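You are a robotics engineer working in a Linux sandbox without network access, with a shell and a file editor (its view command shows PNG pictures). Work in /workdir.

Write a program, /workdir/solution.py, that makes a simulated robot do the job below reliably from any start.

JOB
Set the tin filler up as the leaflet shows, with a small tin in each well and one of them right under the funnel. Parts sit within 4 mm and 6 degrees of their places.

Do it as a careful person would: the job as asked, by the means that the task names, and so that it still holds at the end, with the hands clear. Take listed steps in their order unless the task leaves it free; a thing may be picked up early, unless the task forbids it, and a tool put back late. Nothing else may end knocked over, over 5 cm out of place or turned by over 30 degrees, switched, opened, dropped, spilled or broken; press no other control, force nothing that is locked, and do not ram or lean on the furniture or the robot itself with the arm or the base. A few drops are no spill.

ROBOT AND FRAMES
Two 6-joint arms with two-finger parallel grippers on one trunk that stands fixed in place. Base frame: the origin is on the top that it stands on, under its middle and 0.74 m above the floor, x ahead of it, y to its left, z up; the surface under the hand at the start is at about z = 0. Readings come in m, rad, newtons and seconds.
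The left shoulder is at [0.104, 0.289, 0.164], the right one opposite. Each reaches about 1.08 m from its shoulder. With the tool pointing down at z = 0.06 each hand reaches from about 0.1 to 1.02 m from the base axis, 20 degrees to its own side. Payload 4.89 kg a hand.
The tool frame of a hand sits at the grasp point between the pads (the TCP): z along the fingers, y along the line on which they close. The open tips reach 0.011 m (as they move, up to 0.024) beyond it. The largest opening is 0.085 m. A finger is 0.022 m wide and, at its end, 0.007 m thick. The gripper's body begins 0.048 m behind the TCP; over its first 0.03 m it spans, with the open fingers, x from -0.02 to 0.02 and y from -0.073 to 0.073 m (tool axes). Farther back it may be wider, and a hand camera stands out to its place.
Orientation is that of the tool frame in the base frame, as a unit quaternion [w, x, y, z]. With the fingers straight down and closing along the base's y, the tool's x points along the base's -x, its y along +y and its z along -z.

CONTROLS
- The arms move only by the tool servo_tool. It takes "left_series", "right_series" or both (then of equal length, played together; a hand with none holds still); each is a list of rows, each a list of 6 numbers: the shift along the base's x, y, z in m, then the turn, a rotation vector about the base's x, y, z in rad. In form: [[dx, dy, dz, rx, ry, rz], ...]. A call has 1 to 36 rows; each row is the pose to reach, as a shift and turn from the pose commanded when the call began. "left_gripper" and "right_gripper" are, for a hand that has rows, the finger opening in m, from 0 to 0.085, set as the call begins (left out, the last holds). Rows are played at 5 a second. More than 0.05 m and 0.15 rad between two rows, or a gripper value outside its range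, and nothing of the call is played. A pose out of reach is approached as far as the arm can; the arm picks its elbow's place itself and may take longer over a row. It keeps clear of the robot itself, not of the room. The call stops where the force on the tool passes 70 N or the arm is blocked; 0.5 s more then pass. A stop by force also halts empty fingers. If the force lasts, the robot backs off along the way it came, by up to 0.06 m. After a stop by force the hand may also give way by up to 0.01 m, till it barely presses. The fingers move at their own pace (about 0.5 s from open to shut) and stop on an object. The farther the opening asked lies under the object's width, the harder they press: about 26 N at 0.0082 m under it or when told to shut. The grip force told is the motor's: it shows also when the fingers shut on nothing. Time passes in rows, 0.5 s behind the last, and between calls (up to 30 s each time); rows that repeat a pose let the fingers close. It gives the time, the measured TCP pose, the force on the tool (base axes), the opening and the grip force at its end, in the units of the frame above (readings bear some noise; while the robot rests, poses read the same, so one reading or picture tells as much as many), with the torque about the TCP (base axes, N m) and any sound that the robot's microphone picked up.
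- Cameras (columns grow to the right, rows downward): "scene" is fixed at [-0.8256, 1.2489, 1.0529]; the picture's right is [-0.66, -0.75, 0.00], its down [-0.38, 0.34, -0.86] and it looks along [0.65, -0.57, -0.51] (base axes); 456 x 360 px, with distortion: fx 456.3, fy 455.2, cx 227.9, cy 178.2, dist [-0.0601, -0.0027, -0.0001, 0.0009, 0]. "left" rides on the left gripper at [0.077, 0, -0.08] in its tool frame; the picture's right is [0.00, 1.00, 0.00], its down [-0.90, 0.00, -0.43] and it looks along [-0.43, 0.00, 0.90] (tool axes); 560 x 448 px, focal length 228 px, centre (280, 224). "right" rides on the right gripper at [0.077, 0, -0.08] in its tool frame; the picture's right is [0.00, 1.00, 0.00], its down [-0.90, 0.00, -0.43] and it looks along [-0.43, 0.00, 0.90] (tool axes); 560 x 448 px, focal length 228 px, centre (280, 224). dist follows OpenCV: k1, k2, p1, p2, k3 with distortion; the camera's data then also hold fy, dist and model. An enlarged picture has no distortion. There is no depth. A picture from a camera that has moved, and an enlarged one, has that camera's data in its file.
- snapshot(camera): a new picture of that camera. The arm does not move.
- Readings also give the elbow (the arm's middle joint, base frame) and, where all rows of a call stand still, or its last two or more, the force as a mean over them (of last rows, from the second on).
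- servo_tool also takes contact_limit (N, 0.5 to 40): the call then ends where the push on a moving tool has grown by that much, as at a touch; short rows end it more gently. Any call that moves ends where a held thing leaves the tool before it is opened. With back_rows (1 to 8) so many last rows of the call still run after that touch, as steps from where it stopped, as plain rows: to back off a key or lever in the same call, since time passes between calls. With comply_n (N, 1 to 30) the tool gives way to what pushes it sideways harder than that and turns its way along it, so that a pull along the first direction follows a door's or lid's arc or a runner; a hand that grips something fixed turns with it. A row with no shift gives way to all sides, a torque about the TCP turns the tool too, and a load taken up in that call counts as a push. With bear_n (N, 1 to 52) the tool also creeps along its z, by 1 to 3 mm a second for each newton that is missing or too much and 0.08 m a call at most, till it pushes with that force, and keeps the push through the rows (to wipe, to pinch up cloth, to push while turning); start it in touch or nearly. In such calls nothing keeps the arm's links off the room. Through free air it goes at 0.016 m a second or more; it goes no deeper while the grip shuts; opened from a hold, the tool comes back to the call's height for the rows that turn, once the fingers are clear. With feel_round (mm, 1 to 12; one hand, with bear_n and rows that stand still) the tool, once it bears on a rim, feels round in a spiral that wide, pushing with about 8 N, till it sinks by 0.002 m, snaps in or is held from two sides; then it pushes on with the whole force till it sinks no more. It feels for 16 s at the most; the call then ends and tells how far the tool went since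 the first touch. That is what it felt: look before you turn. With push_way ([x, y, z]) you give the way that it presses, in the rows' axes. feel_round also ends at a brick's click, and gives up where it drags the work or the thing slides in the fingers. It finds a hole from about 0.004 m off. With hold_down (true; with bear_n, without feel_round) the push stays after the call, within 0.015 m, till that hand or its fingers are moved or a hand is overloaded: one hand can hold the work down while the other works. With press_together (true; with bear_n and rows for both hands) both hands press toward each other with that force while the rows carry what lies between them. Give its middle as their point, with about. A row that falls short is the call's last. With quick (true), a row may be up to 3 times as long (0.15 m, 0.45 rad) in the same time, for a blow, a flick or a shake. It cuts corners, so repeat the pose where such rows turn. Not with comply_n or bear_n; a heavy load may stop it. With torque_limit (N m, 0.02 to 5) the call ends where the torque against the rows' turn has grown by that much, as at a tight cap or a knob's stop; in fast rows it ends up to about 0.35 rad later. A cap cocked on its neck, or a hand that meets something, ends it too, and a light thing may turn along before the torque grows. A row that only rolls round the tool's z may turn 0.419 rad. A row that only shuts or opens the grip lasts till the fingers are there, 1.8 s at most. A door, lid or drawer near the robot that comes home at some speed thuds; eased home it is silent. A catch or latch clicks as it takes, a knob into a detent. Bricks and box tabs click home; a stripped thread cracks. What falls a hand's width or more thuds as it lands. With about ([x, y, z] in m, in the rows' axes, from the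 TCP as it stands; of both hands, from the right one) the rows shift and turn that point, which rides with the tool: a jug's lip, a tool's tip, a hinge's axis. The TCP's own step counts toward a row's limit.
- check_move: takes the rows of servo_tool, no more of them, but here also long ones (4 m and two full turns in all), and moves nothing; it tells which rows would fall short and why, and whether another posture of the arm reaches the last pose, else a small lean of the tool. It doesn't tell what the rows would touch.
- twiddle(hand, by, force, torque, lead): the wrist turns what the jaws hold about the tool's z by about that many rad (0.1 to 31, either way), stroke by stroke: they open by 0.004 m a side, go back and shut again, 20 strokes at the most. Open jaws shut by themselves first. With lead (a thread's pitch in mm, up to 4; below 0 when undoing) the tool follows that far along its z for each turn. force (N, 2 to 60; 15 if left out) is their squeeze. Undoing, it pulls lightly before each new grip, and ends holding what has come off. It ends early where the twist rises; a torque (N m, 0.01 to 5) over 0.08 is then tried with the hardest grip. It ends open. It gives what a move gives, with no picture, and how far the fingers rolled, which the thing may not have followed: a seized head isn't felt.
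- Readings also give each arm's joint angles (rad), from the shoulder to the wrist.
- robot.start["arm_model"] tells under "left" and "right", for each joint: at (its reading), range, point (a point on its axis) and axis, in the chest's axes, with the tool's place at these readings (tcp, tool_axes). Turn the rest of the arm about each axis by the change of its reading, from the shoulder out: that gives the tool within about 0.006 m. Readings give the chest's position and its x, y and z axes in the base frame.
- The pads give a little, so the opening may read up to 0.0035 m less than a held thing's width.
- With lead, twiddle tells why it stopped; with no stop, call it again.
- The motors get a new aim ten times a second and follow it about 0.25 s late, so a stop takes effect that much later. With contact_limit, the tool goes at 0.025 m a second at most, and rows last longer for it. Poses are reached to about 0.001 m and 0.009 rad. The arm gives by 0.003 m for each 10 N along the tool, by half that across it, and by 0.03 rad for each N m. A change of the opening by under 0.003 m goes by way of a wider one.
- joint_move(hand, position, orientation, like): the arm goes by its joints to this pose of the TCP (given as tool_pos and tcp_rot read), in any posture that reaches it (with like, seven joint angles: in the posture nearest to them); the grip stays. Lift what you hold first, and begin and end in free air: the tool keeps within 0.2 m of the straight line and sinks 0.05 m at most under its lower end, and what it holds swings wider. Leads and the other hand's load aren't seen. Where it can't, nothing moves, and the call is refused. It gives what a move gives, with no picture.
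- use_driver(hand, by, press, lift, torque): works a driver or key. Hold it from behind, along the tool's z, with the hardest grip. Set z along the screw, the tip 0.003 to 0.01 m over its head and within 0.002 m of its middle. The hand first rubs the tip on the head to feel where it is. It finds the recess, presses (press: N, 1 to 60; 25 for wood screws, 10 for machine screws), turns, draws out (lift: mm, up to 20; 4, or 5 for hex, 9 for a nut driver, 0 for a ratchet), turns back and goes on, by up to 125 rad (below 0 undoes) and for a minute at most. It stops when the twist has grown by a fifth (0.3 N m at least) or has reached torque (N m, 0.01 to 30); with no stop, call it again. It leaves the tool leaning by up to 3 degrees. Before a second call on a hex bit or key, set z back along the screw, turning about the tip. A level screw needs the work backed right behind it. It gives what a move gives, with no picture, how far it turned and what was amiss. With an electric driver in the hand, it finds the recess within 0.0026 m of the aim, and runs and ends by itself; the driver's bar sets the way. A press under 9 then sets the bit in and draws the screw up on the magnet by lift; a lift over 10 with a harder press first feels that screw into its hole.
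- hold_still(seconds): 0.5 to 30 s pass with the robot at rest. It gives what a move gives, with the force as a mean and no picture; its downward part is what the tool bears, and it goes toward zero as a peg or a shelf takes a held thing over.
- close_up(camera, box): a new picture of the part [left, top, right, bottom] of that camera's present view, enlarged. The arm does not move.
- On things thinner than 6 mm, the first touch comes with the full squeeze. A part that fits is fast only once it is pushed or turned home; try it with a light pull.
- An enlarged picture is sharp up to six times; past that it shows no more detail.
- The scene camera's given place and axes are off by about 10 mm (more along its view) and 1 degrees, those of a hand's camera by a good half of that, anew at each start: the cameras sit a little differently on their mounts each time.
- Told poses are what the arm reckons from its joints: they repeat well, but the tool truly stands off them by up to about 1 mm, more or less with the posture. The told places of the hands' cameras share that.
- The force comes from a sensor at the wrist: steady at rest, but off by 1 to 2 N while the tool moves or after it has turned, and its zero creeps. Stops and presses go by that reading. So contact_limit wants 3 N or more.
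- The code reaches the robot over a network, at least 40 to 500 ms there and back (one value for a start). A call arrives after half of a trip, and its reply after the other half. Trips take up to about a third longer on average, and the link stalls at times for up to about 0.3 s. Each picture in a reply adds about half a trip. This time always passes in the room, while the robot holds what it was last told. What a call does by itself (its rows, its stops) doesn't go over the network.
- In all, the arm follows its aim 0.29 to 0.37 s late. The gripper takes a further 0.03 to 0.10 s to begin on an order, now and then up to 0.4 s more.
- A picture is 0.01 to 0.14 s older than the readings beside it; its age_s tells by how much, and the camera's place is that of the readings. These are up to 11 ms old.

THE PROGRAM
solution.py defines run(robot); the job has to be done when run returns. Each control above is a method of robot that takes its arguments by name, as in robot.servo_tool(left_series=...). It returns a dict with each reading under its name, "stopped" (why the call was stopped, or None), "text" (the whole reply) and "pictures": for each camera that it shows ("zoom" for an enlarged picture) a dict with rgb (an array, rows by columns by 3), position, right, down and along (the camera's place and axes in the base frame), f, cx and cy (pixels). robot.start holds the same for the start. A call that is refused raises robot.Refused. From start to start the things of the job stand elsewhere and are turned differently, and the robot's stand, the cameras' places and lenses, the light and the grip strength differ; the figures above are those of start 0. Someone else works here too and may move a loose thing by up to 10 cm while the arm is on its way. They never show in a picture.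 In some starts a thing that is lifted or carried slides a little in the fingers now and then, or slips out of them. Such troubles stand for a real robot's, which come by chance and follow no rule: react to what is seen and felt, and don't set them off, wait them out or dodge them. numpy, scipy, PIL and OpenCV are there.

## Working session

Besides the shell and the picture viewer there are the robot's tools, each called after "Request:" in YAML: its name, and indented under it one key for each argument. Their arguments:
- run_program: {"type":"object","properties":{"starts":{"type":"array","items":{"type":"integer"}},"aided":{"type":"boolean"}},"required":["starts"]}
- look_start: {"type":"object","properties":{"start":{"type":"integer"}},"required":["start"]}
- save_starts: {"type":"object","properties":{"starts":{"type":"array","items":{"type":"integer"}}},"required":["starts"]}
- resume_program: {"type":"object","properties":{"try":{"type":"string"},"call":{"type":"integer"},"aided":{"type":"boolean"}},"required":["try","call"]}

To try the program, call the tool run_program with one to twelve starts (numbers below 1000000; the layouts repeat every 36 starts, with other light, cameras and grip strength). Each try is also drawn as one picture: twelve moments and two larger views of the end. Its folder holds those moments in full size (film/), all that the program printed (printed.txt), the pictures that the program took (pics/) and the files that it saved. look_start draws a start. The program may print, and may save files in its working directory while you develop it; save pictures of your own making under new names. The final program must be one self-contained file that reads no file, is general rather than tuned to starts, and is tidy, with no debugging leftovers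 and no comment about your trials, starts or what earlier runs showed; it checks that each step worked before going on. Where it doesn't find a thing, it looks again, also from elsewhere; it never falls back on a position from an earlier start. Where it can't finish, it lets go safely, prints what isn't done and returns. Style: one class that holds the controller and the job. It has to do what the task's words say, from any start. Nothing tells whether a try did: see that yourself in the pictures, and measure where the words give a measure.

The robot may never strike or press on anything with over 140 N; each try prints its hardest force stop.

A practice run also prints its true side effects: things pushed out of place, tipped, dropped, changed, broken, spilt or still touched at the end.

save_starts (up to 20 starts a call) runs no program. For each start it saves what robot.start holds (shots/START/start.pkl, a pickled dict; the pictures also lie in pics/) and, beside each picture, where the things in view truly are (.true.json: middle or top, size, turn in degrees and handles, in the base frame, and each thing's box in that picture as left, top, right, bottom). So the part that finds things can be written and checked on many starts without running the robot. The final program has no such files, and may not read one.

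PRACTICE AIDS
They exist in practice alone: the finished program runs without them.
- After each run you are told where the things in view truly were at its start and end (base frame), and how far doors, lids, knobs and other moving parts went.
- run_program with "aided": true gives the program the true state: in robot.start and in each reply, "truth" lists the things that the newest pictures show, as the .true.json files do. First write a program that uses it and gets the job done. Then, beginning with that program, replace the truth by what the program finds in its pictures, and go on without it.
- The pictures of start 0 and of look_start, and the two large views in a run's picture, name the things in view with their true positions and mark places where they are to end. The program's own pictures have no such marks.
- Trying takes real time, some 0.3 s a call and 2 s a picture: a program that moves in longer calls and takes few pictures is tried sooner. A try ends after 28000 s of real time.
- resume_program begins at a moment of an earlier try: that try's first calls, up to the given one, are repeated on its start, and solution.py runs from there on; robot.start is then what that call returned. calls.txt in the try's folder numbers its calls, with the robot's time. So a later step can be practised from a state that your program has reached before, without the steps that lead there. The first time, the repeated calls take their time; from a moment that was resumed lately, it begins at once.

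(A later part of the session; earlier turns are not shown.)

```bash
cd /workdir && grep -n "cv2\.\(fill\|convex\|min\|bound\|contourA\|approx\|fit\|moments\|draw\|poly\)" solution.py && sed -n 665,700p solution.py && grep -n "except" solution.py && wc -l solution.py && ls src
```

```text
473:            cv2.fillConvexPoly(sight, rim.round().astype(np.int32), max(centre[2] - radius, 0))
686:            cv2.polylines(mask, strokes, False, 1, 3)
689:                cv2.fillConvexPoly(mask, cv2.convexHull(pixels[depth > 0.02].astype(np.int32)), 1)
        pixels, across, crest = np.c_[columns, rows], np.c_[np.cos(angle), np.sin(angle)], strength[rows, columns]
        keep = (crest >= lookup(strength, pixels + across)) & (crest > lookup(strength, pixels - across))
        view.ridges = pixels[keep], edge_weight(view, crest[keep]), (angle[keep] / np.pi + 0.5) * BINS
    return view.ridges


def coloured(view, kind):
    """The pixels that may belong to this kind of thing, judged by their colour."""
    return view.hues[{"bridge": "red", "turntable": "green"}.get(kind, "grey")]


def explained(view, things):
    """The pixels on the outlines of things that are already known."""
    mask = np.zeros(view.sight.shape, np.uint8)
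    for thing in things:
        if in_sight(view, skin_of(thing)[::7]).any():
            points, tangents = outline(thing.form, apply(inverse(thing.pose), view.camera[:3, 3]))
            keep = in_sight(view, apply(thing.pose, points))
            ends = [project(view, apply(thing.pose, (points + side * thing.form.spacing * tangents)[keep]))[0]
                    for side in (-0.5, 0.5)]
            strokes = np.stack(ends, 1).round().astype(np.int32)
            cv2.polylines(mask, strokes, False, 1, 3)
            if thing.kind == "leaflet":
                pixels, depth = project(view, apply(thing.pose, thing.form.points))
                cv2.fillConvexPoly(mask, cv2.convexHull(pixels[depth > 0.02].astype(np.int32)), 1)
    return mask > 0


def evidence_map(view, allowed, tolerance):
    """At half size and for each direction: how much the view speaks for an outline passing there."""
    pixels, weights, directions = (part[lookup(allowed, ridges(view)[0])] for part in ridges(view))
    height, width = (np.array(view.sight.shape) + 1) // 2
    size = 2 * int(tolerance / 2 + 0.3) + 1
    layers = np.zeros((BINS, height, width), np.float32)
    for number, layer in enumerate(layers):
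        off = np.abs((directions - number + BINS / 2) % BINS - BINS / 2)
1111:        except self.robot.Refused as refusal:
1163:        except self.robot.Refused as refusal:
1236:        except Setback:
1717:            except Setback as setback:
1740:            except (Setback, ValueError, self.robot.Refused) as setback:
1755 solution.py
a_arm.py
b_shape.py
c_parts.py
d_vision.py
e_search.py
f_control.py
g_look.py
h_job.py
```

```bash
cd /workdir && ls runs | tail -8 && cat runs/035_*310*/printed.txt | tail -40
```

```text
034_start16
034_start25
035_start288
035_start291
035_start304
035_start310
035_start313
035_start321
Setback: a turntable has been moved
Traceback (most recent call last):
  File "solution.py", line 1755, in run
    TinFiller(robot).work()
    ~~~~~~~~~~~~~~~~~~~~~^^
  File "solution.py", line 1738, in work
    self.do_step(left[0])
    ~~~~~~~~~~~~^^^^^^^^^
  File "solution.py", line 1692, in do_step
    self.move(plan)
    ~~~~~~~~~^^^^^^
  File "solution.py", line 1660, in move
    self.grasp(plan)
    ~~~~~~~~~~^^^^^^
  File "solution.py", line 1540, in grasp
    shift = (self.expect(thing, [view], freedom([0.004, 0.004, 0], 0)) - thing.pose)[:3, 3]
             ~~~~~~~~~~~^^^^^^^^^^^^^^^^^^^^^^^^^^^^^^^^^^^^^^^^^^^^^^
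  File "solution.py", line 1378, in expect
    backing = support(views, [explained(view, others) for view in views], thing.kind, result)
                              ~~~~~~~~~^^^^^^^^^^^^^^
  File "solution.py", line 689, in explained
    cv2.fillConvexPoly(mask, cv2.convexHull(pixels[depth > 0.02].astype(np.int32)), 1)
    ~~~~~~~~~~~~~~~~~~^^^^^^^^^^^^^^^^^^^^^^^^^^^^^^^^^^^^^^^^^^^^^^^^^^^^^^^^^^^^^^^^
cv2.error: OpenCV(4.12.0) /io/opencv/modules/imgproc/src/drawing.cpp:2404: error: (-215:Assertion failed) points.checkVector(2, CV_32S) >= 0 in function 'fillConvexPoly'
```

```bash
cd /workdir && sed -n 425,665p solution.py
```

```text
def true_pose(hand, joints, told, fix):
    """Where something that rides on a hand is, given the told joint angles and its told pose."""
    before, after = arm_chain(hand, [joints, joints + fix[9:]])[0]
    return shifted(after @ inverse(before) @ told, fix[6:9])


def true_camera(hand, joints, told, fix):
    return true_pose(hand, joints, told @ stepped(pose(), fix[:6]), fix)


def set_fix(view, fix):
    view.fix, view.camera = fix, true_camera(view.hand, view.joints, view.told, fix)


def make_view(hand, joints, picture, fix, robot_balls):
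    """A picture with its camera, its edge tensor and masks of the pixels near something red, green or grey."""
    told = pose(picture["position"], Rotation.from_matrix(
        np.column_stack([picture["right"], picture["down"], picture["along"]])).as_matrix())
    red, green, blue = cv2.split(np.log(cv2.GaussianBlur(np.float32(picture["rgb"]), (0, 0), 0.9) + 20))
    redness, yellowness = red - green, (red + green) / 2 - blue
    hues = {"red": redness > 0.55, "green": redness < -0.1, "grey": (np.abs(redness) < 0.4) & (yellowness < 0.8)}
    hues = {name: cv2.dilate(np.uint8(mask), np.ones((7, 7))) > 0 for name, mask in hues.items()}
    tones = cv2.merge([(red + green + blue) / 3, 1.5 * redness, 1.5 * yellowness])
    gx, gy = (cv2.Scharr(tones, -1, *way) / 32 for way in ((1, 0), (0, 1)))
    tensor = cv2.merge([(gx * gx).sum(2), (gx * gy).sum(2), (gy * gy).sum(2)])
    strength = np.sqrt(tensor[..., :1] + tensor[..., 2:] + 1e-12)
    tensor, grain = np.int16(tensor / strength / EDGE_UNIT), np.percentile(strength[::3, ::3], 40)
    slopes = np.transpose([difference(told, true_camera(hand, joints, told, 1e-5 * way)) for way in np.eye(len(fix))])
    view = Record(hand=hand, joints=joints, told=told, slopes=slopes / 1e-5, hues=hues, tensor=tensor, grain=grain,
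                  f=picture["f"], centre=np.array([picture["cx"], picture["cy"]]) - 0.5, robot_balls=robot_balls)
    set_fix(view, fix)
    mask_robot(view)
    return view


def mask_robot(view):
    """Works out for each pixel the depth up to which the robot leaves it in sight."""
    sight = np.full(view.tensor.shape[:2], 9, np.float32)
    centres, radii = apply(inverse(view.camera), view.robot_balls[:, :3]), view.robot_balls[:, 3] * 1.05 + 0.001
    ring = np.array([heading(a) for a in np.linspace(0, 2 * np.pi, 14)[1:]])
    for index in np.argsort(-centres[:, 2]):
        centre, radius = centres[index], radii[index]
        away = np.linalg.norm(centre)
        if centre[2] > 0.005 and away > 1.2 * radius:
            rim = centre + ring @ swing(UP, centre / away).T * radius / np.sqrt(1 - (radius / away) ** 2)
            rim = rim[:, :2] / np.maximum(rim[:, 2:], 0.01) * view.f + view.centre
            cv2.fillConvexPoly(sight, rim.round().astype(np.int32), max(centre[2] - radius, 0))
    sight[:3] = sight[-3:] = sight[:, :3] = sight[:, -3:] = 0
    view.sight, view.ridges = np.float16(sight), None


def project(view, points):
    """Pixels and depths of points."""
    local = (points - view.camera[:3, 3]) @ view.camera[:3, :3]
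    depth = np.maximum(local[..., 2], 1e-3)
    return local[..., :2] / depth[..., None] * view.f + view.centre, depth


def lookup(image, pixels):
    """The values of the nearest pixels; those of the border for what lies outside."""
    columns = np.clip(pixels[..., 0] + 0.5, 0, image.shape[1] - 1).astype(int)
    return image[np.clip(pixels[..., 1] + 0.5, 0, image.shape[0] - 1).astype(int), columns]


def in_sight(view, points):
    pixels, depth = project(view, points)
    return lookup(view.sight, pixels) > depth


def edge_weight(view, strength):
    """0 for the picture's grain, towards 1 for a clear edge."""
    excess = np.maximum(strength - 1.5 * view.grain, 0) ** 2
    return excess / (excess + (0.004 + 1.5 * view.grain) ** 2)


def hidden(things, points, eye):
    """Which points the things hide from the eye."""
    out, rays = np.zeros(len(points), bool), unit(points - eye)
    for thing in things:
        near = ~out & (np.linalg.norm(np.cross(middle_of(thing) - eye, rays), axis=1) < thing.form.radius)
        if near.any():
            back = inverse(thing.pose)
            out[near] = blocked(thing.form, apply(back, points[near]), apply(back, eye), 0.003)
    return out


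def edge_matches(view, form, frame, reach, others=(), most=500):
    """For each visible outline point: the picture's edges across it, as offsets in m and weights."""
    if not in_sight(view, apply(frame, form.skin[::7])).any():
        return None
    eye = view.camera[:3, 3]
    local, tangents = outline(form, apply(inverse(frame), eye))
    points, tangents = apply(frame, local), tangents @ frame[:3, :3].T
    keep = np.flatnonzero(in_sight(view, points))
    keep = keep[np.linalg.norm(np.cross(tangents[keep], unit(points[keep] - eye)), axis=1) > 0.3]
    thinning = len(keep) // most + 1
    keep = keep[::thinning]
    keep = keep[~hidden(others, points[keep], eye)]
    if len(keep) < 8:
        return None
    points, tangents = points[keep], tangents[keep]
    pixels, depth = project(view, points)
    along = unit(project(view, points + 1e-4 * tangents)[0] - pixels)
    across = along[:, ::-1] * [1, -1]
    normals = unit(np.cross(tangents, points - eye))
    scale = ((project(view, points + 1e-4 * normals)[0] - pixels) * across).sum(1) / 1e-4
    span = int(min(reach * np.median(np.abs(scale)) + 3, 60))
    line = (pixels[:, None] + np.arange(-span, span + 1)[:, None] * across[:, None]).astype(np.float32)
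    xx, xy, yy = cv2.split(cv2.remap(view.tensor, line, None, cv2.INTER_LINEAR) * EDGE_UNIT)
    nx, ny = across.T[:, :, None]
    aligned = np.clip((xx * nx * nx + 2 * xy * nx * ny + yy * ny * ny) / (xx + yy + EDGE_UNIT), 0, 1)
    strength = (xx + yy) * np.sqrt(aligned)
    weight = edge_weight(view, strength) * aligned ** 6 * (lookup(view.sight, line) > depth[:, None])
    before, at, after = strength[:, :-2], strength[:, 1:-1], strength[:, 2:]
    weight = weight[:, 1:-1] * ((at > before) & (at >= after))
    subpixel = np.clip((after - before) / np.maximum(4 * at - 2 * before - 2 * after, 1e-9), -1, 1)
    offset = np.arange(1 - span, span) + subpixel
    best = np.argsort(-weight * (1 - 0.5 * np.abs(offset) / span), axis=1)[:, :5]
    return Record(points=points, local=local[keep], normals=normals, pixel=1 / np.abs(scale), pixels=pixels,
                  offsets=np.take_along_axis(offset, best, 1) / scale[:, None],
                  weights=np.take_along_axis(weight, best, 1), share=len(keep) * thinning / len(local))


def levers(match, about):
    """How far each outline point moves across the outline with a shift, and with a turn about a point."""
    return np.c_[match.normals, np.cross(match.points - about, match.normals)]


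def solve_matches(matches, slopes, pull, reach, starts=1):
    """The step, in units of its prior spread, that lays the most outline points on edges."""
    offsets, weights, pixel = (np.concatenate([getattr(m, key) for m in matches]).astype(np.float32)
                               for key in ("offsets", "weights", "pixel"))
    count = slopes.shape[1]
    spread = np.linalg.cholesky(np.linalg.inv(slopes.T @ slopes / (len(slopes) * (0.25 * reach) ** 2) + np.eye(count)))
    steps = np.random.default_rng(0).normal(size=(starts, count)) @ spread.T
    steps[0] = 0
    finest = np.hypot(0.00025, 0.5 * pixel)
    for width in np.geomspace(reach * (0.4 if starts == 1 else 0.2), 0.0001, 14):
        sigma = np.hypot(width, finest).astype(np.float32)
        miss = (offsets - (steps @ slopes.T).astype(np.float32)[:, :, None]) / sigma[:, None]
        likely = weights * np.exp(-0.5 * np.minimum(miss * miss, 60))
        total = likely.sum(2)
        scale = 0.2 / ((total + 0.3) * sigma ** 2)
        normal = (slopes.T * (total * scale)[:, None]) @ slopes + np.eye(count)
        steps = np.linalg.solve(normal, (((likely * offsets).sum(2) * scale) @ slopes - pull)[..., None])[..., 0]
    return steps[np.argmax(likely.max(2).sum(1) - ((steps + pull) ** 2).sum(1))]


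def agreement(match, aside=0.0):
    """For each outline point, how well it lies on an edge (0 to 1)."""
    sigma = np.hypot(0.0005, 0.7 * match.pixel)
    return (match.weights * np.exp(-0.5 * ((match.offsets - aside) / sigma[:, None]) ** 2)).max(1)


def freedom(shift, spin, axes=np.eye(3)):
    """The spreads of a pose along and about three axes, as columns of steps."""
    spreads = np.r_[np.ones(3) * shift, np.ones(3) * spin]
    return (np.kron(np.eye(2), axes) * spreads)[:, spreads > 0]


def fit(views, form, frame, free, reaches, others=(), pivot=None):
    """Lays a shape's outline on the edges in the views. Gives its pose, the matches and the share in sight."""
    gone = np.zeros(free.shape[1])
    pivot = form.middle if pivot is None else apply(inverse(frame), pivot)
    most = max(150, 1500 // max(len(views), 1))
    for reach in (*reaches, None):
        found = [edge_matches(view, form, frame, reach or 0.003, others, most) for view in views]
        matches = [match for match in found if match]
        if reach is None or not matches:
            return Record(pose=frame, share=sum(match.share for match in matches), matches=found)
        about = apply(frame, pivot)
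        slopes = np.concatenate([levers(match, about) for match in matches]) @ free
        step = solve_matches(matches, slopes, gone, reach, 16 if reach > 0.002 else 1)
        gone += step
        frame = shifted(pose((free @ step)[:3], turn((free @ step)[3:])) @ shifted(frame, -about), about)


def fit_cameras(views, things, spread, thing_free, reaches, others=()):
    """Corrects the fix of each hand's views, and the things' poses, so that they agree."""
    ends = np.cumsum([0] + [len(spread)] * 2 + [thing_free.shape[1]] * len(things))
    columns = [slice(first, last) for first, last in zip(ends, ends[1:])]
    gone = np.zeros(ends[-1])
    for reach in reaches:
        matches, slopes = [], []
        for view, (thing, own) in itertools.product(views, zip(things, columns[2:])):
            match = edge_matches(view, thing.form, thing.pose, reach, [*without(things, thing), *others], 300)
            if match:
                rows = np.zeros((len(match.points), len(gone)))
                rows[:, columns[HANDS.index(view.hand)]] = -levers(match, view.camera[:3, 3]) @ view.slopes * spread
                rows[:, own] = levers(match, thing.pose[:3, 3]) @ thing_free
                matches.append(match)
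                slopes.append(rows)
        if not matches:
            return
        step = solve_matches(matches, np.concatenate(slopes), gone, reach)
        gone += step
        for thing, own in zip(things, columns[2:]):
            thing.pose = stepped(thing.pose, thing_free @ step[own])
        for view in views:
            set_fix(view, view.fix + spread * step[columns[HANDS.index(view.hand)]])


# ---------------------------------------------------------------- searching

BINS = 12
FIXED, SNUG = freedom(0, 0), freedom([0.0012, 0.0012, 0.0003], [0, 0, 0.04])
FLAT, LOOSE = freedom([0.01, 0.01, 0], [0, 0, 0.08]), freedom([0.008, 0.008, 0.004], 0.12)
TABLE = np.array([[-0.04, -0.52], [0.68, 0.62]])
TIN_FLOOR = 0.0005, 0.0035  # the heights of the edges that show only through a tin's open end
# How each thing may rest: usual and rare tilts, step and period of its turn (degrees), step of its place (m).
RESTING = {
    "plate": ([0], [], 6, 180, 0.014), "base": ([0], [], 5, 360, 0.01), "leaflet": ([-62.5], [], 4, 40, 0.01),
    "grey tray": ([0], [], 5, 360, 0.01), "black tray": ([0], [], 5, 180, 0.01),
    "turntable": ([0], [], 10, 120, 0.007), "bridge": ([0, -8, 8], [-18, 18, -28, 28], 5, 180, 0.008),
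    "tin": ([0], [20, 90, 160, 180], 15, 360, 0.004), "post": ([0], [75, 90, 105], 8, 360, 0.004),
    "funnel": ([0, 64, 76, 95], [25, 45, 115, 180], 15, 360, 0.007),
    "plunger": ([0, 73, 90, 123], [25, 50, 105, 150, 180], 12, 360, 0.006),
}


def sketches(form, count=64):
    """A few outline points and tangents: of a round shape from each angle to its axis, else from above."""
    if form.sketches is None:
        form.sketches = []
        for angle in np.radians(np.arange(0, 181, 6)) if form.round else [0.02]:
            points, tangents = outline(form, form.middle + 0.45 * np.array([np.sin(angle), 0, np.cos(angle)]))
            form.sketches.append(np.c_[points, tangents][np.linspace(0, len(points) - 1, count).astype(int)])
        form.sketches = np.array(form.sketches, np.float32)
    return form.sketches


def ridges(view):
    """The crests of a view's edges: pixels, weights and direction bins."""
    if view.ridges is None:
        xx, xy, yy = cv2.split(view.tensor * EDGE_UNIT)
        strength = xx + yy
        rows, columns = np.nonzero((edge_weight(view, strength) > 0.25) & (view.sight > 1))
        angle = np.arctan2(2 * xy[rows, columns], (xx - yy)[rows, columns]) / 2
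        pixels, across, crest = np.c_[columns, rows], np.c_[np.cos(angle), np.sin(angle)], strength[rows, columns]
```

```bash
cd /workdir && sed -n 1245,1755p solution.py | head -420
```

```text
        for _ in range(count):
            hand = self.go_and_see(hands, thing, eyes)
            if hand:
                view = self.look(hand, middle_of(thing), radius)
                eyes.append(view.camera[:3, 3])
                yield view

    def survey(self):
        """Wide and enlarged views of the whole table from several places, with both hands; other places each time."""
        wide, close = [], []
        scatter = np.array([0.06, 0.1, 0.6]) * (self.surveys > 0)
        self.surveys += 1
        for hand, side in zip(HANDS, (1, -1)):
            other = OTHER[hand]
            self.try_travel(other, arm_chain(other, PARKED[4 if other == "right" else 5])[0][0])
            for x, y, yaw in STATIONS + scatter * self.random.uniform(-1, 1, (len(STATIONS), 3)):
                axes = tool_down(-side * yaw)
                eye = np.array([x, side * y, 0.41])
                if self.try_travel(hand, pose(eye - axes @ CAMERA_MOUNT[:3, 3], axes)):
                    wide.append(self.look(hand))
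                    close += [self.look(hand, patch, 0.19) for patch in PATCHES
                              if unit(eye - patch)[2] > 0.72 and 50 < project(wide[-1], patch)[0][1] < 300]
        return wide, close

    # ------------------------------------------------------------ finding things

    def table(self):
        """The corners of the area where parts may lie: the table reaches a little beyond both trays."""
        sides = [tray.pose[1, 3] for tray in self.kit("grey tray") + self.kit("black tray")]
        if len(sides) < 2 or np.ptp(sides) < 0.4:
            return TABLE
        return np.array([[TABLE[0, 0], min(sides) - 0.27], [TABLE[1, 0], max(sides) + 0.27]])

    def candidates(self, kind, views, region, thorough=False):
        """Yields the things of a kind that the views seem to show and that are not known yet, the best first."""
        last = [thing.pose for thing in self.lost if thing.kind == kind][-1:]
        guesses = self.holders(kind) + (self.seats(kind) if self.lost else []) + last
        found = search(views, kind, self.things, region, guesses, thorough)
        met = self.kit(kind)
        for thing in sorted(found, key=lambda thing: -thing.support):
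            if thing.support > LIKELY and all(
                    np.median(cKDTree(skin_of(other)).query(skin_of(thing)[::5])[0]) > 0.008 for other in met):
                met.append(thing)
                yield thing

    def identify(self, kind, views):
        self.things += list(self.candidates(kind, views, self.table()))[:self.missing(kind)]

    def take_stock(self):
        """Surveys the table, calibrates cameras and arms on the things that lie flat, and finds the whole kit anew."""
        wide, close = self.survey()
        views = wide + close
        base = locate_base(wide, close)
        if not base:
            raise Setback("the base was not found")
        self.things = [base]
        self.adopt_fixes(views)
        for kind in ("leaflet", "grey tray", "black tray", "turntable"):
            self.identify(kind, wide if kind == "leaflet" else views)
        slanted = [view for hand in HANDS[::-1] for view in self.look_around(base, 0.19, 3, [hand])]
        flat = [thing for thing in self.things if tilt_of(thing.pose) < 0.01]
        fit_cameras(views + slanted, flat, ARM_SPREAD, FLAT, (0.012, 0.008, 0.005, 0.003, 0.002, 0.0015))
        self.adopt_fixes(views)
        for kind in ("bridge", "tin", "funnel", "plunger", "post"):
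            self.identify(kind, views)

    def adopt_fixes(self, views):
        for view in views:
            mask_robot(view)
            self.fixes[view.hand] = view.fix

    def searches(self, kind):
        """Yields views and a region to search: round where such a part was last, then the whole table."""
        for last in [thing for thing in self.lost if thing.kind == kind][-1:]:
            place = np.clip(middle_of(last)[:2], *self.table())
            views = list(self.look_around(make_thing("turntable", pose([*place, 0.015])), 0.17, 4))
            yield views, np.clip([place - 0.19, place + 0.19], *self.table())
        wide, close = self.survey()
        yield close + wide, self.table()

    def find(self, kind):
        """Looks for a missing part until a close look confirms it."""
        for views, region in self.searches(kind):
            for thing in list(self.candidates(kind, views, region, True))[:3]:
                if self.confirm(thing):
                    return self.things.append(thing)
        raise Setback(f"a {kind} was not found")

    def confirm(self, thing):
        """Measures a thing's pose from nearby, from two or three sides. Tells whether it is there."""
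        views = []
        for view in self.look_around(thing, thing.form.radius + 0.02, 3):
            views.append(view)
            if len(views) > 1 and self.remeasure(thing, views):
                return True
        return False

    def inspect(self, thing):
        if not self.confirm(thing):
            self.lose(thing, "is not where it was")

    def remeasure(self, thing, views):
        """Updates a thing's pose if the views show it clearly; level in its seat, if that fits about as well."""
        others = without(self.things, thing)
        masks = [explained(view, others) for view in views]
        found = refit(views, thing.kind, thing.pose, others, masks=masks)
        if thing.kind == "post":
            frame = fit_ends(views, thing.form, [found.pose, end_for_end(thing.form, found.pose)], others)
            found = refit(views, thing.kind, frame, others, 0.002, masks)
        if found.support < SURE:
            return False
        for seat in self.seats(thing.kind) + self.holders(thing.kind):
            if sits_in(found, seat, 2.5):
                home = fit(views, thing.form, seated_pose(found, seat), SNUG, (0.002, 0.0012), others)
                if sits_in(found, seat) or support(views, masks, thing.kind, home) > 0.8 * found.support:
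                    found.pose = shifted(home.pose, UP * (seat - home.pose)[2, 3])
        self.relocate(thing, found.pose)
        return True

    def register(self, views, leave_out=()):
        """Takes the arms' small pose errors out of the views, going by things whose poses are known."""
        anchors = [thing for thing in without(self.standing(), *leave_out)
                   if thing.kind in ("base", "grey tray") or self.seated(thing)]
        fit_cameras(views, anchors, POSTURE_SPREAD, FIXED, (0.004, 0.002, 0.0012), without(self.things, *anchors))
        loads = {"turntable": "tin", "bridge": "funnel"}
        for thing in anchors:
            if thing.kind == "base" or loads.get(thing.kind) in self.steps_left():
                self.expect(thing, views, FIXED)

    def expect(self, thing, views, free):
        """Fits a thing within the given freedom; it counts as lost if its place is in sight and it is not there."""
        others = without(self.things, thing)
        result = fit(views, thing.form, thing.pose, free, (0.005, 0.002, 0.0012) if free.size else (), others)
        backing = support(views, [explained(view, others) for view in views], thing.kind, result)
        if result.share > 0.3 and backing < 0.14 * result.share / (result.share + 0.4):
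            self.lose(thing, "has been moved")
        return result.pose if backing > 0.15 else thing.pose

    def review(self):
        """Measures the base and all that is built on it anew."""
        base = self.kit("base")[0]
        built = [thing for kind in SEATS for thing in self.kit(kind) if self.seated(thing)]
        views = list(self.look_around(make_thing("turntable", base.pose @ pose([0, 0.025, 0.05])), 0.14, 3))
        if not self.remeasure(base, views):
            self.inspect(base)
        self.register(views, built)
        for thing in sorted(built, key=lambda thing: thing.kind == "post"):
            bears_bridge = thing.kind == "post" and any(map(self.seated, self.kit("bridge")))
            if not bears_bridge and not (self.remeasure(thing, views) and self.seated(thing)):
                self.inspect(thing)

    # ------------------------------------------------------------ planning

    def loose(self):
        return [thing for thing in self.things if thing.kind in SEATS and not self.seated(thing)]

    @staticmethod
    def obstructed(form, frame, others, lowest, gap=0.002):
        """Whether one of the others is in the way of a shape that goes straight up from a little above a pose."""
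        skin = apply(frame, form.skin)
        near = [other for other in others if np.linalg.norm((middle_of(other) - apply(frame, form.middle))[:2])
                < form.radius + other.form.radius + gap]
        if not near:
            return False
        swept = skin + np.arange(lowest, 0.1, 0.004)[:, None, None] * UP
        tree = cKDTree(np.concatenate([*map(skin_of, near)]), balanced_tree=False)
        return tree.query(swept, distance_upper_bound=gap)[0].min() < gap

    @staticmethod
    def column(hand, tool):
        """The arm's postures at a pose and on the ways to and from it."""
        tools = [shifted(start, UP * rise) for start in (tool, tool @ BACK) for rise in (0, 0.06, 0.12)]
        joints = arm_joints(hand, tools)
        return joints[~np.isnan(joints).any(1)]

    def grip_costs(self, hand, tools, width, around, leeway):
        """How awkward each of these poses is: the open hand comes along its fingers, the loaded one from above."""
        room = np.full(len(tools), np.inf)
        fine = np.flatnonzero((tools[:, 2, 2] < 0.05) & (np.abs(tools[:, 2, 1]) < 0.55))
        stages = [(opening_for(width, leeway), back, 0) for back in (0, 0.2, 0.5, 1)]
        stages += [(opening_for(width, leeway), 1, rise) for rise in (0.02, 0.05, 0.08, 0.12)]
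        stages += [(width, 0, rise) for rise in (0, 0.015, 0.04, 0.07, 0.11, 0.15)]
        for opening, back, rise in stages:
            moved = [shifted(tool @ pose(back * BACK[:3, 3]), UP * rise) for tool in tools[fine]]
            here = self.slack_at(hand, moved, hand_balls(opening), around, True)
            room[fine] = np.minimum(room[fine], here if back or rise else 0.05)
            fine = fine[here >= -leeway]
        joints, costs = arm_joints(hand, tools[fine]), np.full(len(tools), np.inf)
        strain = np.maximum(0.35 - np.minimum(joints - JOINT_LOW, JOINT_HIGH - joints), 0).sum(1)
        costs[fine] = (500 * np.maximum(0.006 - room[fine], 0) + 4 * strain + 3 * np.abs(tools[fine, 2, 1])
                       + np.maximum(2 - joints[:, 2], 0))
        return costs

    def plan(self, thing, goals, leeway=0.0, leave_out=()):
        """The hand, the grip and the tool poses that best take a thing to one of the goals, or None."""
        others = without(self.loose(), thing, *leave_out)
        goals = [goal for goal in goals if not self.obstructed(thing.form, goal, others, 0)]
        roof = [bridge for bridge in without(self.kit("bridge"), *leave_out)
                if thing.kind != "turntable" and bridge.pose[2, 3] > skin_of(thing)[:, 2].max()]
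        if (not goals or self.obstructed(thing.form, thing.pose, roof, 0.012, 0.015)
                or not leeway and self.obstructed(thing.form, thing.pose, others, 0.012)):
            return None
        step = 180 if thing.kind == "bridge" else 15
        angles = np.arange(0, 360, step)
        allowed = np.tile((angles[:, None] - angles) % SYMMETRY.get(thing.kind, step) == 0, len(goals))
        around = {hand: self.surroundings(hand, [thing, *leave_out], other_arm=False) for hand in HANDS}
        best = None
        for (rank, (grip, width)), hand in itertools.product(enumerate(grips_of(thing.kind)), HANDS):
            takes = thing.pose @ spins(step) @ grip
            if best and 0.3 * rank >= best.cost:
                break
            failures = [sum(old.hand == hand and apart(take, old.take, 0.01, 0.2) < 1 for old in self.mishaps)
                        for take in takes]
            take_costs = (0.3 * rank + np.take([0, 1, np.inf], failures, mode="clip")
                          + self.grip_costs(hand, takes, width, around[hand], leeway))
            if take_costs.min() >= (best.cost if best else np.inf):
                continue
            puts = (np.array(goals)[:, None] @ spins(step) @ grip).reshape(-1, 4, 4)
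            effort = cdist(*(np.nan_to_num(arm_joints(hand, tools)) for tools in (takes, puts)), "cityblock")
            total = take_costs[:, None] + self.grip_costs(hand, puts, width, around[hand], leeway) + 0.2 * effort
            total[~allowed] = np.inf
            loaded = np.r_[hand_balls(OPEN), load_balls(thing.form, inverse(grip))]
            while total.min() < (best.cost if best else np.inf):
                take, put = np.unravel_index(total.argmin(), total.shape)
                if not self.parkings(hand, self.column(hand, takes[take]), loaded):
                    total[take] = np.inf
                elif not self.parkings(hand, self.column(hand, puts[put]), loaded):
                    total[:, put] = np.inf
                else:
                    best = Record(cost=total[take, put], hand=hand, thing=thing, goal=goals[put // len(angles)],
                                  take=takes[take], put=puts[put], loaded=loaded,
                                  width=width, opening=opening_for(width, leeway))
        return best

    def spare_places(self, thing):
        """Where a thing can wait for a new grip: lists of poses, the handiest list first."""
        if any(sits_in(thing, holder) for holder in self.holders(thing.kind)):
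            return []
        if thing.kind == "bridge":
            rests = [tray.pose @ pose(np.divide(place, 1000), turn(UP * np.pi / 2))
                     for kind, place in BRIDGE_RESTS.items() for tray in self.kit(kind)]
            return [[rest] for rest in rests if apart(rest, thing.pose, 0.1, np.inf) > 1]
        upright, lying = ([shifted(frame, spot) for spot in self.clearing
                           for frame in resting_poses(thing.kind, tilts, 0)[::3] if frame[0, 2] < 0.1]
                          for tilts in ([0], LYING.get(thing.kind, [])))
        return [self.holders(thing.kind) or upright, lying]

    def hemmed_in(self):
        """The loose parts that would be hard to get at once the posts and the bridge stand."""
        gantry = apply(self.seats("bridge")[0], FORMS["bridge"].skin[::5])
        return [thing for thing in self.loose() if thing.kind in ("funnel", "plunger") and self.spare_places(thing)
                and cdist(gantry[:, :2], skin_of(thing)[:, :2]).min() < 0.05]

    def aside(self, things, leeways=LEEWAYS):
        """A plan that takes one of these things to a spare place, or None."""
        plans = (self.plan(thing, spares, leeway)
                 for thing in things for leeway in leeways for spares in self.spare_places(thing))
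        return next(filter(None, plans), None)

    def take_down(self, thing, goal_lists, near):
        """A plan that takes the topmost part off the filler again, if what stands there bars the way to a thing."""
        built = [other for other in self.things if self.seated(other) and other.kind not in ("turntable", "tin")]
        built.sort(key=lambda other: (-list(SEATS).index(other.kind), apart(other.pose, thing.pose, 1, np.inf)))
        if built and any(self.plan(thing, goals, LEEWAYS[-1], near + built) for goals in goal_lists):
            return self.aside(built[:1])
        return None

    def next_move(self, thing, seats):
        """A plan that seats a thing, or else one that moves the thing itself or what is in its way to a spare place."""
        for other, leeway in itertools.product(self.hemmed_in() if thing.kind in ("post", "bridge") else [], LEEWAYS):
            plan = self.plan(other, self.holders(other.kind), leeway)
            if plan:
                return plan
        spots = np.array([middle_of(thing), *(seat[:3, 3] for seat in seats)])[:, :2]
        near = [other for other in without(self.loose(), thing) if self.spare_places(other)
                and cdist(spots, skin_of(other)[:, :2]).min() < thing.form.radius + 0.06]
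        groups = [[], *([other] for other in near), *[near] * (len(near) > 1)]
        goal_lists = [seats, *self.spare_places(thing)]
        for leeway, goals, group in itertools.product(LEEWAYS, goal_lists, groups):
            plan = self.plan(thing, goals, leeway, group)
            if plan and group:
                plan = self.aside(group, [leeway])
            if plan:
                return plan
        return self.take_down(thing, goal_lists, near) or self.lose(thing, "offers no grip that takes it to its place")

    # ------------------------------------------------------------ picking and placing

    def grasp(self, plan):
        """Closes in on a thing, checking at each stage that it is still there, and grips it."""
        hand, thing = plan.hand, plan.thing
        self.make_way(hand, self.column(hand, plan.take), plan.loaded)
        self.travel(hand, self.above(hand, plan.take @ BACK))
        for stage in (BACK, pose(), pose()):
            view = self.look(hand, middle_of(thing), thing.form.radius + 0.015)
            shift = (self.expect(thing, [view], freedom([0.004, 0.004, 0], 0)) - thing.pose)[:3, 3]
            ray = unit(middle_of(thing) - view.camera[:3, 3])
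            shift = (shift - ray * (ray @ shift)) * (1 - UP)  # one view tells little about the distance
            plan.take = shifted(plan.take, shift)
            self.relocate(thing, shifted(thing.pose, shift))
            if not self.glide(hand, plan.take @ stage, limit=7, opening=plan.opening):
                raise Setback(f"the fingers met something beside a {thing.kind}")
        self.set_fingers(hand, plan.width - 0.009)
        if not -0.005 < self.width(hand) - plan.width < 0.003:
            self.set_fingers(hand, plan.opening)
            raise Setback(f"the fingers did not close on a {thing.kind}")
        self.held[hand] = Record(thing=thing, width=plan.width, opening=plan.opening, source=self.tool(hand),
                                 grip=inverse(self.tool(hand)) @ thing.pose)

    def rise(self, hand):
        """Draws a hand up to where it can travel; an empty one goes back along its fingers first."""
        tool, around = self.tool(hand), self.surroundings(hand, other_arm=False)
        if self.slack_at(hand, [tool], self.carried(hand), around)[0] < -0.004:
            here, behind = self.slack_at(hand, [tool, tool @ BACK], hand_balls(self.width(hand)), around, True)
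            if not self.held[hand] and behind > min(here, 0) - 0.006:
                self.glide(hand, tool @ BACK)
            if not self.glide(hand, self.above(hand, self.tool(hand)), 18):
                raise Setback(f"the {hand} hand is caught on something")

    def watch(self, hand, helper, goal):
        """Measures how the held thing lies in the fingers, by both hands' cameras, tied to what stands at its goal."""
        hold, tool = self.held[hand], self.tool(hand)
        form, ends = hold.thing.form, np.array([middle_of(hold.thing), apply(goal, hold.thing.form.middle)])
        radius = form.radius + np.linalg.norm(ends[0] - ends[1]) / 2 + 0.025
        views = [self.look(each, ends.mean(0), radius) for each in (hand, helper) if each]
        self.register(views)
        masks = [explained(view, self.standing()) for view in views]
        free = freedom([0.003, 0.001, 0.003], [0.0, 0.08, 0.04 * (not form.round)], tool[:3, :3])
        pads, best = tool @ pose(0.012 * UP), (0.0, None)
        downs = -UP, -tool[:3, :3] @ hold.source[2, :3]  # as the hand is now, and as it was when it took hold
        slides = [0] + [far * down for far in (0.008, 0.016, 0.024, 0.032, 0.04) for down in downs]
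        for pivoted, slide in itertools.product((0, 0.15, -0.15, 0.3, -0.3, 0.5, -0.5, 0.7, -0.7), slides):
            guess = pads @ pose(axes=turn(EY * pivoted)) @ inverse(pads) @ shifted(hold.thing.pose, slide)
            result = fit(views, form, guess, free, (0.008, 0.003, 0.0012), self.standing(), pads[:3, 3])
            best = max(best, (support(views, masks, hold.thing.kind, result), result.pose), key=lambda entry: entry[0])
            if best[0] > 0.27:
                break
        if best[0] < 0.12:
            raise Setback(f"a {hold.thing.kind} lies askew in the fingers")
        hold.thing.pose = fit_ends(views, form, [best[1]], self.standing()) if hold.thing.kind == "post" else best[1]
        hold.grip = inverse(tool) @ hold.thing.pose

    def home_pose(self, plan, rise=0.0):
        """The tool's pose that has the held thing at its goal, or this much above it."""
        return shifted(seated_pose(plan.thing, plan.goal), UP * rise) @ inverse(self.held[plan.hand].grip)

    def bring(self, plan):
        """Takes the held thing high over its goal. Tells the other hand, if that has found a place to watch from."""
        hand, thing = plan.hand, plan.thing
        self.rise(hand)
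        self.make_way(hand, self.column(hand, plan.put), self.carried(hand))
        self.travel(hand, self.above(hand, shifted(plan.put, UP * (DEPTH[thing.kind] / 1000 + 0.01))))
        return self.go_and_see([OTHER[hand]], make_thing(thing.kind, shifted(plan.goal, UP * 0.025)),
                               [apply(plan.put, CAMERA_MOUNT[:3, 3])], self.column(hand, plan.put))

    def replan(self, plan):
        """Chooses the hand's last pose anew for a thing that has moved in the fingers."""
        hand, grip = plan.hand, self.held[plan.hand].grip
        puts = self.home_pose(plan) @ grip @ spins(SYMMETRY.get(plan.thing.kind, 15)) @ inverse(grip)
        costs = self.grip_costs(hand, puts, plan.width, self.surroundings(hand, other_arm=False), LEEWAYS[-1])
        costs += [apart(put, plan.put, 1, 1) for put in puts]
        if costs.min() == np.inf:
            raise Setback(f"a {plan.thing.kind} lies askew in the fingers")
        plan.put = puts[costs.argmin()]

    def line_up(self, plan, helper, hover):
        """Steers the held thing by sight till it hangs just over its goal. Tells the hand that watches."""
        hand = plan.hand
        for looseness in (1, 1, 1, 1.5, 2, 3):
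            self.watch(hand, helper, plan.goal)
            if apart(self.tool(hand), self.home_pose(plan, hover), 0.002, 0.03) < looseness:
                return helper
            if apart(plan.put, self.home_pose(plan), 0.015, 0.12) > 1:
                self.replan(plan)
                helper = self.bring(plan)
                continue
            level = self.home_pose(plan, max((self.tool(hand) - self.home_pose(plan))[2, 3], hover))
            if apart(self.tool(hand), level, 0.004, 0.04) > 1:
                self.glide(hand, level)
            self.glide(hand, self.home_pose(plan, hover))
        raise Setback(f"a {plan.thing.kind} does not line up with its place")

    def carry(self, plan):
        """Takes the held thing to its goal and lowers it by touch till it is home. Tells the hand that watches."""
        hand, hover = plan.hand, ENTRY[plan.thing.kind] / 1000 + 0.006
        helper = self.bring(plan)
        for attempt in range(4):
            helper = self.line_up(plan, helper, hover)
            bottom = shifted(self.home_pose(plan), 0.0015 * (attempt > 1) * heading(self.random.uniform(0, 2 * np.pi)))
            self.glide(hand, shifted(bottom, (hover - 0.003) * UP))
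            for limit, tolerance in ((5, 0.0015), (14, 0.0035)):
                self.glide(hand, shifted(bottom, -0.002 * UP), limit)
                short = self.tool(hand)[2, 3] - bottom[2, 3]
                if short < tolerance:
                    return helper
            self.glide(hand, shifted(self.tool(hand), UP * (hover - short)), 25)
        raise Setback(f"a {plan.thing.kind} does not go into its place")

    def let_go(self, hand):
        hold, self.held[hand] = self.held[hand], None
        self.set_fingers(hand, hold.opening - 0.001)
        self.rise(hand)

    def put_back(self, hand):
        """Lowers a held thing till it rests, if possible where it came from, and lets go."""
        hold = self.held[hand]
        if apart(self.tool(hand), shifted(hold.source, UP * (self.tool(hand) - hold.source)[2, 3]), 0.01, 0.1) > 1:
            self.glide(hand, self.above(hand, self.tool(hand)), 18)
            self.try_travel(hand, self.above(hand, hold.source))
        self.glide(hand, shifted(self.tool(hand), -UP * (skin_of(hold.thing)[:, 2].min() + 0.002)), 4)
        self.let_go(hand)

    def move(self, plan):
        """Carries a plan out, and checks where the thing has come to rest."""
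        thing, helper = plan.thing, None
        self.grasp(plan)
        if thing.kind == "turntable" and apart(thing.pose, plan.goal, 0.004, np.inf) < 1:
            self.glide(plan.hand, seated_pose(thing, plan.goal) @ inverse(self.held[plan.hand].grip))
        else:
            if thing.kind == "turntable" and not self.clearing:
```

```bash
cd /workdir && sed -n 1655,1755p solution.py; cat runs/035_start310/calls.txt | tail -30; cat ed.py
```

```text
        self.let_go(hand)

    def move(self, plan):
        """Carries a plan out, and checks where the thing has come to rest."""
        thing, helper = plan.thing, None
        self.grasp(plan)
        if thing.kind == "turntable" and apart(thing.pose, plan.goal, 0.004, np.inf) < 1:
            self.glide(plan.hand, seated_pose(thing, plan.goal) @ inverse(self.held[plan.hand].grip))
        else:
            if thing.kind == "turntable" and not self.clearing:
                self.clearing = [thing.pose[:3, 3] + [x, y, 0] for x, y in ((-0.04, 0), (0.02, 0.04), (0.02, -0.04))]
            helper = self.carry(plan)
        self.let_go(plan.hand)
        views = [self.look(each, middle_of(thing), thing.form.radius + 0.035) for each in (plan.hand, helper) if each]
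        self.register(views, [thing])
        if not helper or not self.remeasure(thing, views) or not sits_in(thing, plan.goal):
            self.inspect(thing)

    # ------------------------------------------------------------ the job

    def do_step(self, kind):
        """Brings one more part of this kind into its place, or nearer to it."""
        base = self.kit("base")[0]
        waiting = sorted((thing for thing in self.loose() if thing.kind == kind),
                         key=lambda thing: np.linalg.norm(middle_of(thing) - base.pose[:3, 3]))
        thing = waiting[self.setbacks // 2 % len(waiting)]
        self.inspect(thing)
        seats = [seat for seat in self.seats(kind)
                 if kind in self.steps_left()[:1] and not any(sits_in(other, seat) for other in self.kit(kind))]
        if not self.seated(thing) and (seats or self.spare_places(thing)):
            plan = self.next_move(thing, seats)
            if plan.thing is not thing:
                self.inspect(plan.thing)
                plan = self.next_move(thing, seats)
            if self.seated(plan.thing):
                self.stranded = [kind]
            self.mishaps.append(plan)
            self.move(plan)
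            if sits_in(plan.thing, plan.goal):
                self.mishaps.pop()
            if plan.thing is not thing:
                return
        self.stranded = []

    def recover(self):
        """Brings both hands, empty, into free air and the arms into their usual posture."""
        for hand in HANDS:
            if self.held[hand]:
                self.put_back(hand)
            joints = self.joints(hand)
            if wrist_lead(joints) < 0.02 or (joints < JOINT_LOW - 0.2).any() or (joints > JOINT_HIGH + 0.2).any():
                self.unwind(hand)
            self.rise(hand)

    def finish(self):
        """Lets go of whatever is held and folds both arms away."""
        for _ in range(3):
            try:
                self.recover()
                for hand in HANDS:
                    self.make_way(hand, [self.joints(hand)], self.carried(hand), True)
                return
            except Setback as setback:
                print("Setback:", setback)

    def work(self):
        """Follows the leaflet; the work so far is reviewed after each setback, before the bridge and at the end."""
        reviewed, progress = True, 0
        for _ in range(90):
            left = self.stranded + self.steps_left()
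            absent = [kind for kind in SEATS if self.missing(kind) and (kind == left[0] or not self.setbacks)]
            if reviewed and not left or self.setbacks > 11:
                break
            try:
                self.recover()
                if self.missing("base") or self.surveys < 2 and any(map(self.missing, FIXTURES)):
                    self.take_stock()
                elif absent:
                    self.find(absent[0])
                elif not reviewed:
                    self.review()
                    reviewed = True
                else:
                    self.do_step(left[0])
                    reviewed = self.steps_left()[:1] not in ([], ["bridge"])
            except (Setback, ValueError, self.robot.Refused) as setback:
                print("Setback:", setback)
                self.setbacks += 1
                reviewed = False
            if sum(map(self.seated, self.things)) > progress:
                progress, self.setbacks = progress + 1, 0
        self.finish()
        left = self.steps_left()
        if left:
            print("Not in place:", ", ".join(left))
        else:
            print("The tin filler is set up." if reviewed else "All parts are placed, but the last check is not done.")


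def run(robot):
    TinFiller(robot).work()
183 442.4 s close_up
184 445.0 s servo_tool
185 445.2 s close_up
186 446.5 s servo_tool
187 448.9 s servo_tool
188 453.2 s servo_tool
189 456.2 s servo_tool
190 459.9 s servo_tool
191 460.1 s close_up
192 460.4 s close_up
193 464.6 s servo_tool
194 464.8 s close_up
195 465.1 s close_up
196 466.5 s servo_tool
197 468.2 s servo_tool
198 469.9 s servo_tool
199 472.6 s servo_tool
200 475.9 s servo_tool
201 476.0 s close_up
202 476.4 s close_up
203 479.5 s servo_tool
204 479.7 s close_up
205 482.9 s servo_tool
206 483.1 s close_up
207 488.4 s servo_tool
208 488.5 s close_up
209 493.4 s servo_tool
210 493.6 s close_up
211 496.3 s servo_tool
212 496.4 s close_up
def sub(f,a,b):
    f=f if '.' in f else [g for g in __import__('glob').glob('/workdir/src/'+f+'_*.py')][0]
    s=open(f).read(); assert s.count(a)==1,(f,s.count(a),a); open(f,'w').write(s.replace(a,b))
def span(f,a,z,b):
    f=f if '.' in f else [g for g in __import__('glob').glob('/workdir/src/'+f+'_*.py')][0]
    s=open(f).read(); i=s.index(a); j=s.index(z,i+1); open(f,'w').write(s[:i]+b+s[j:])
```

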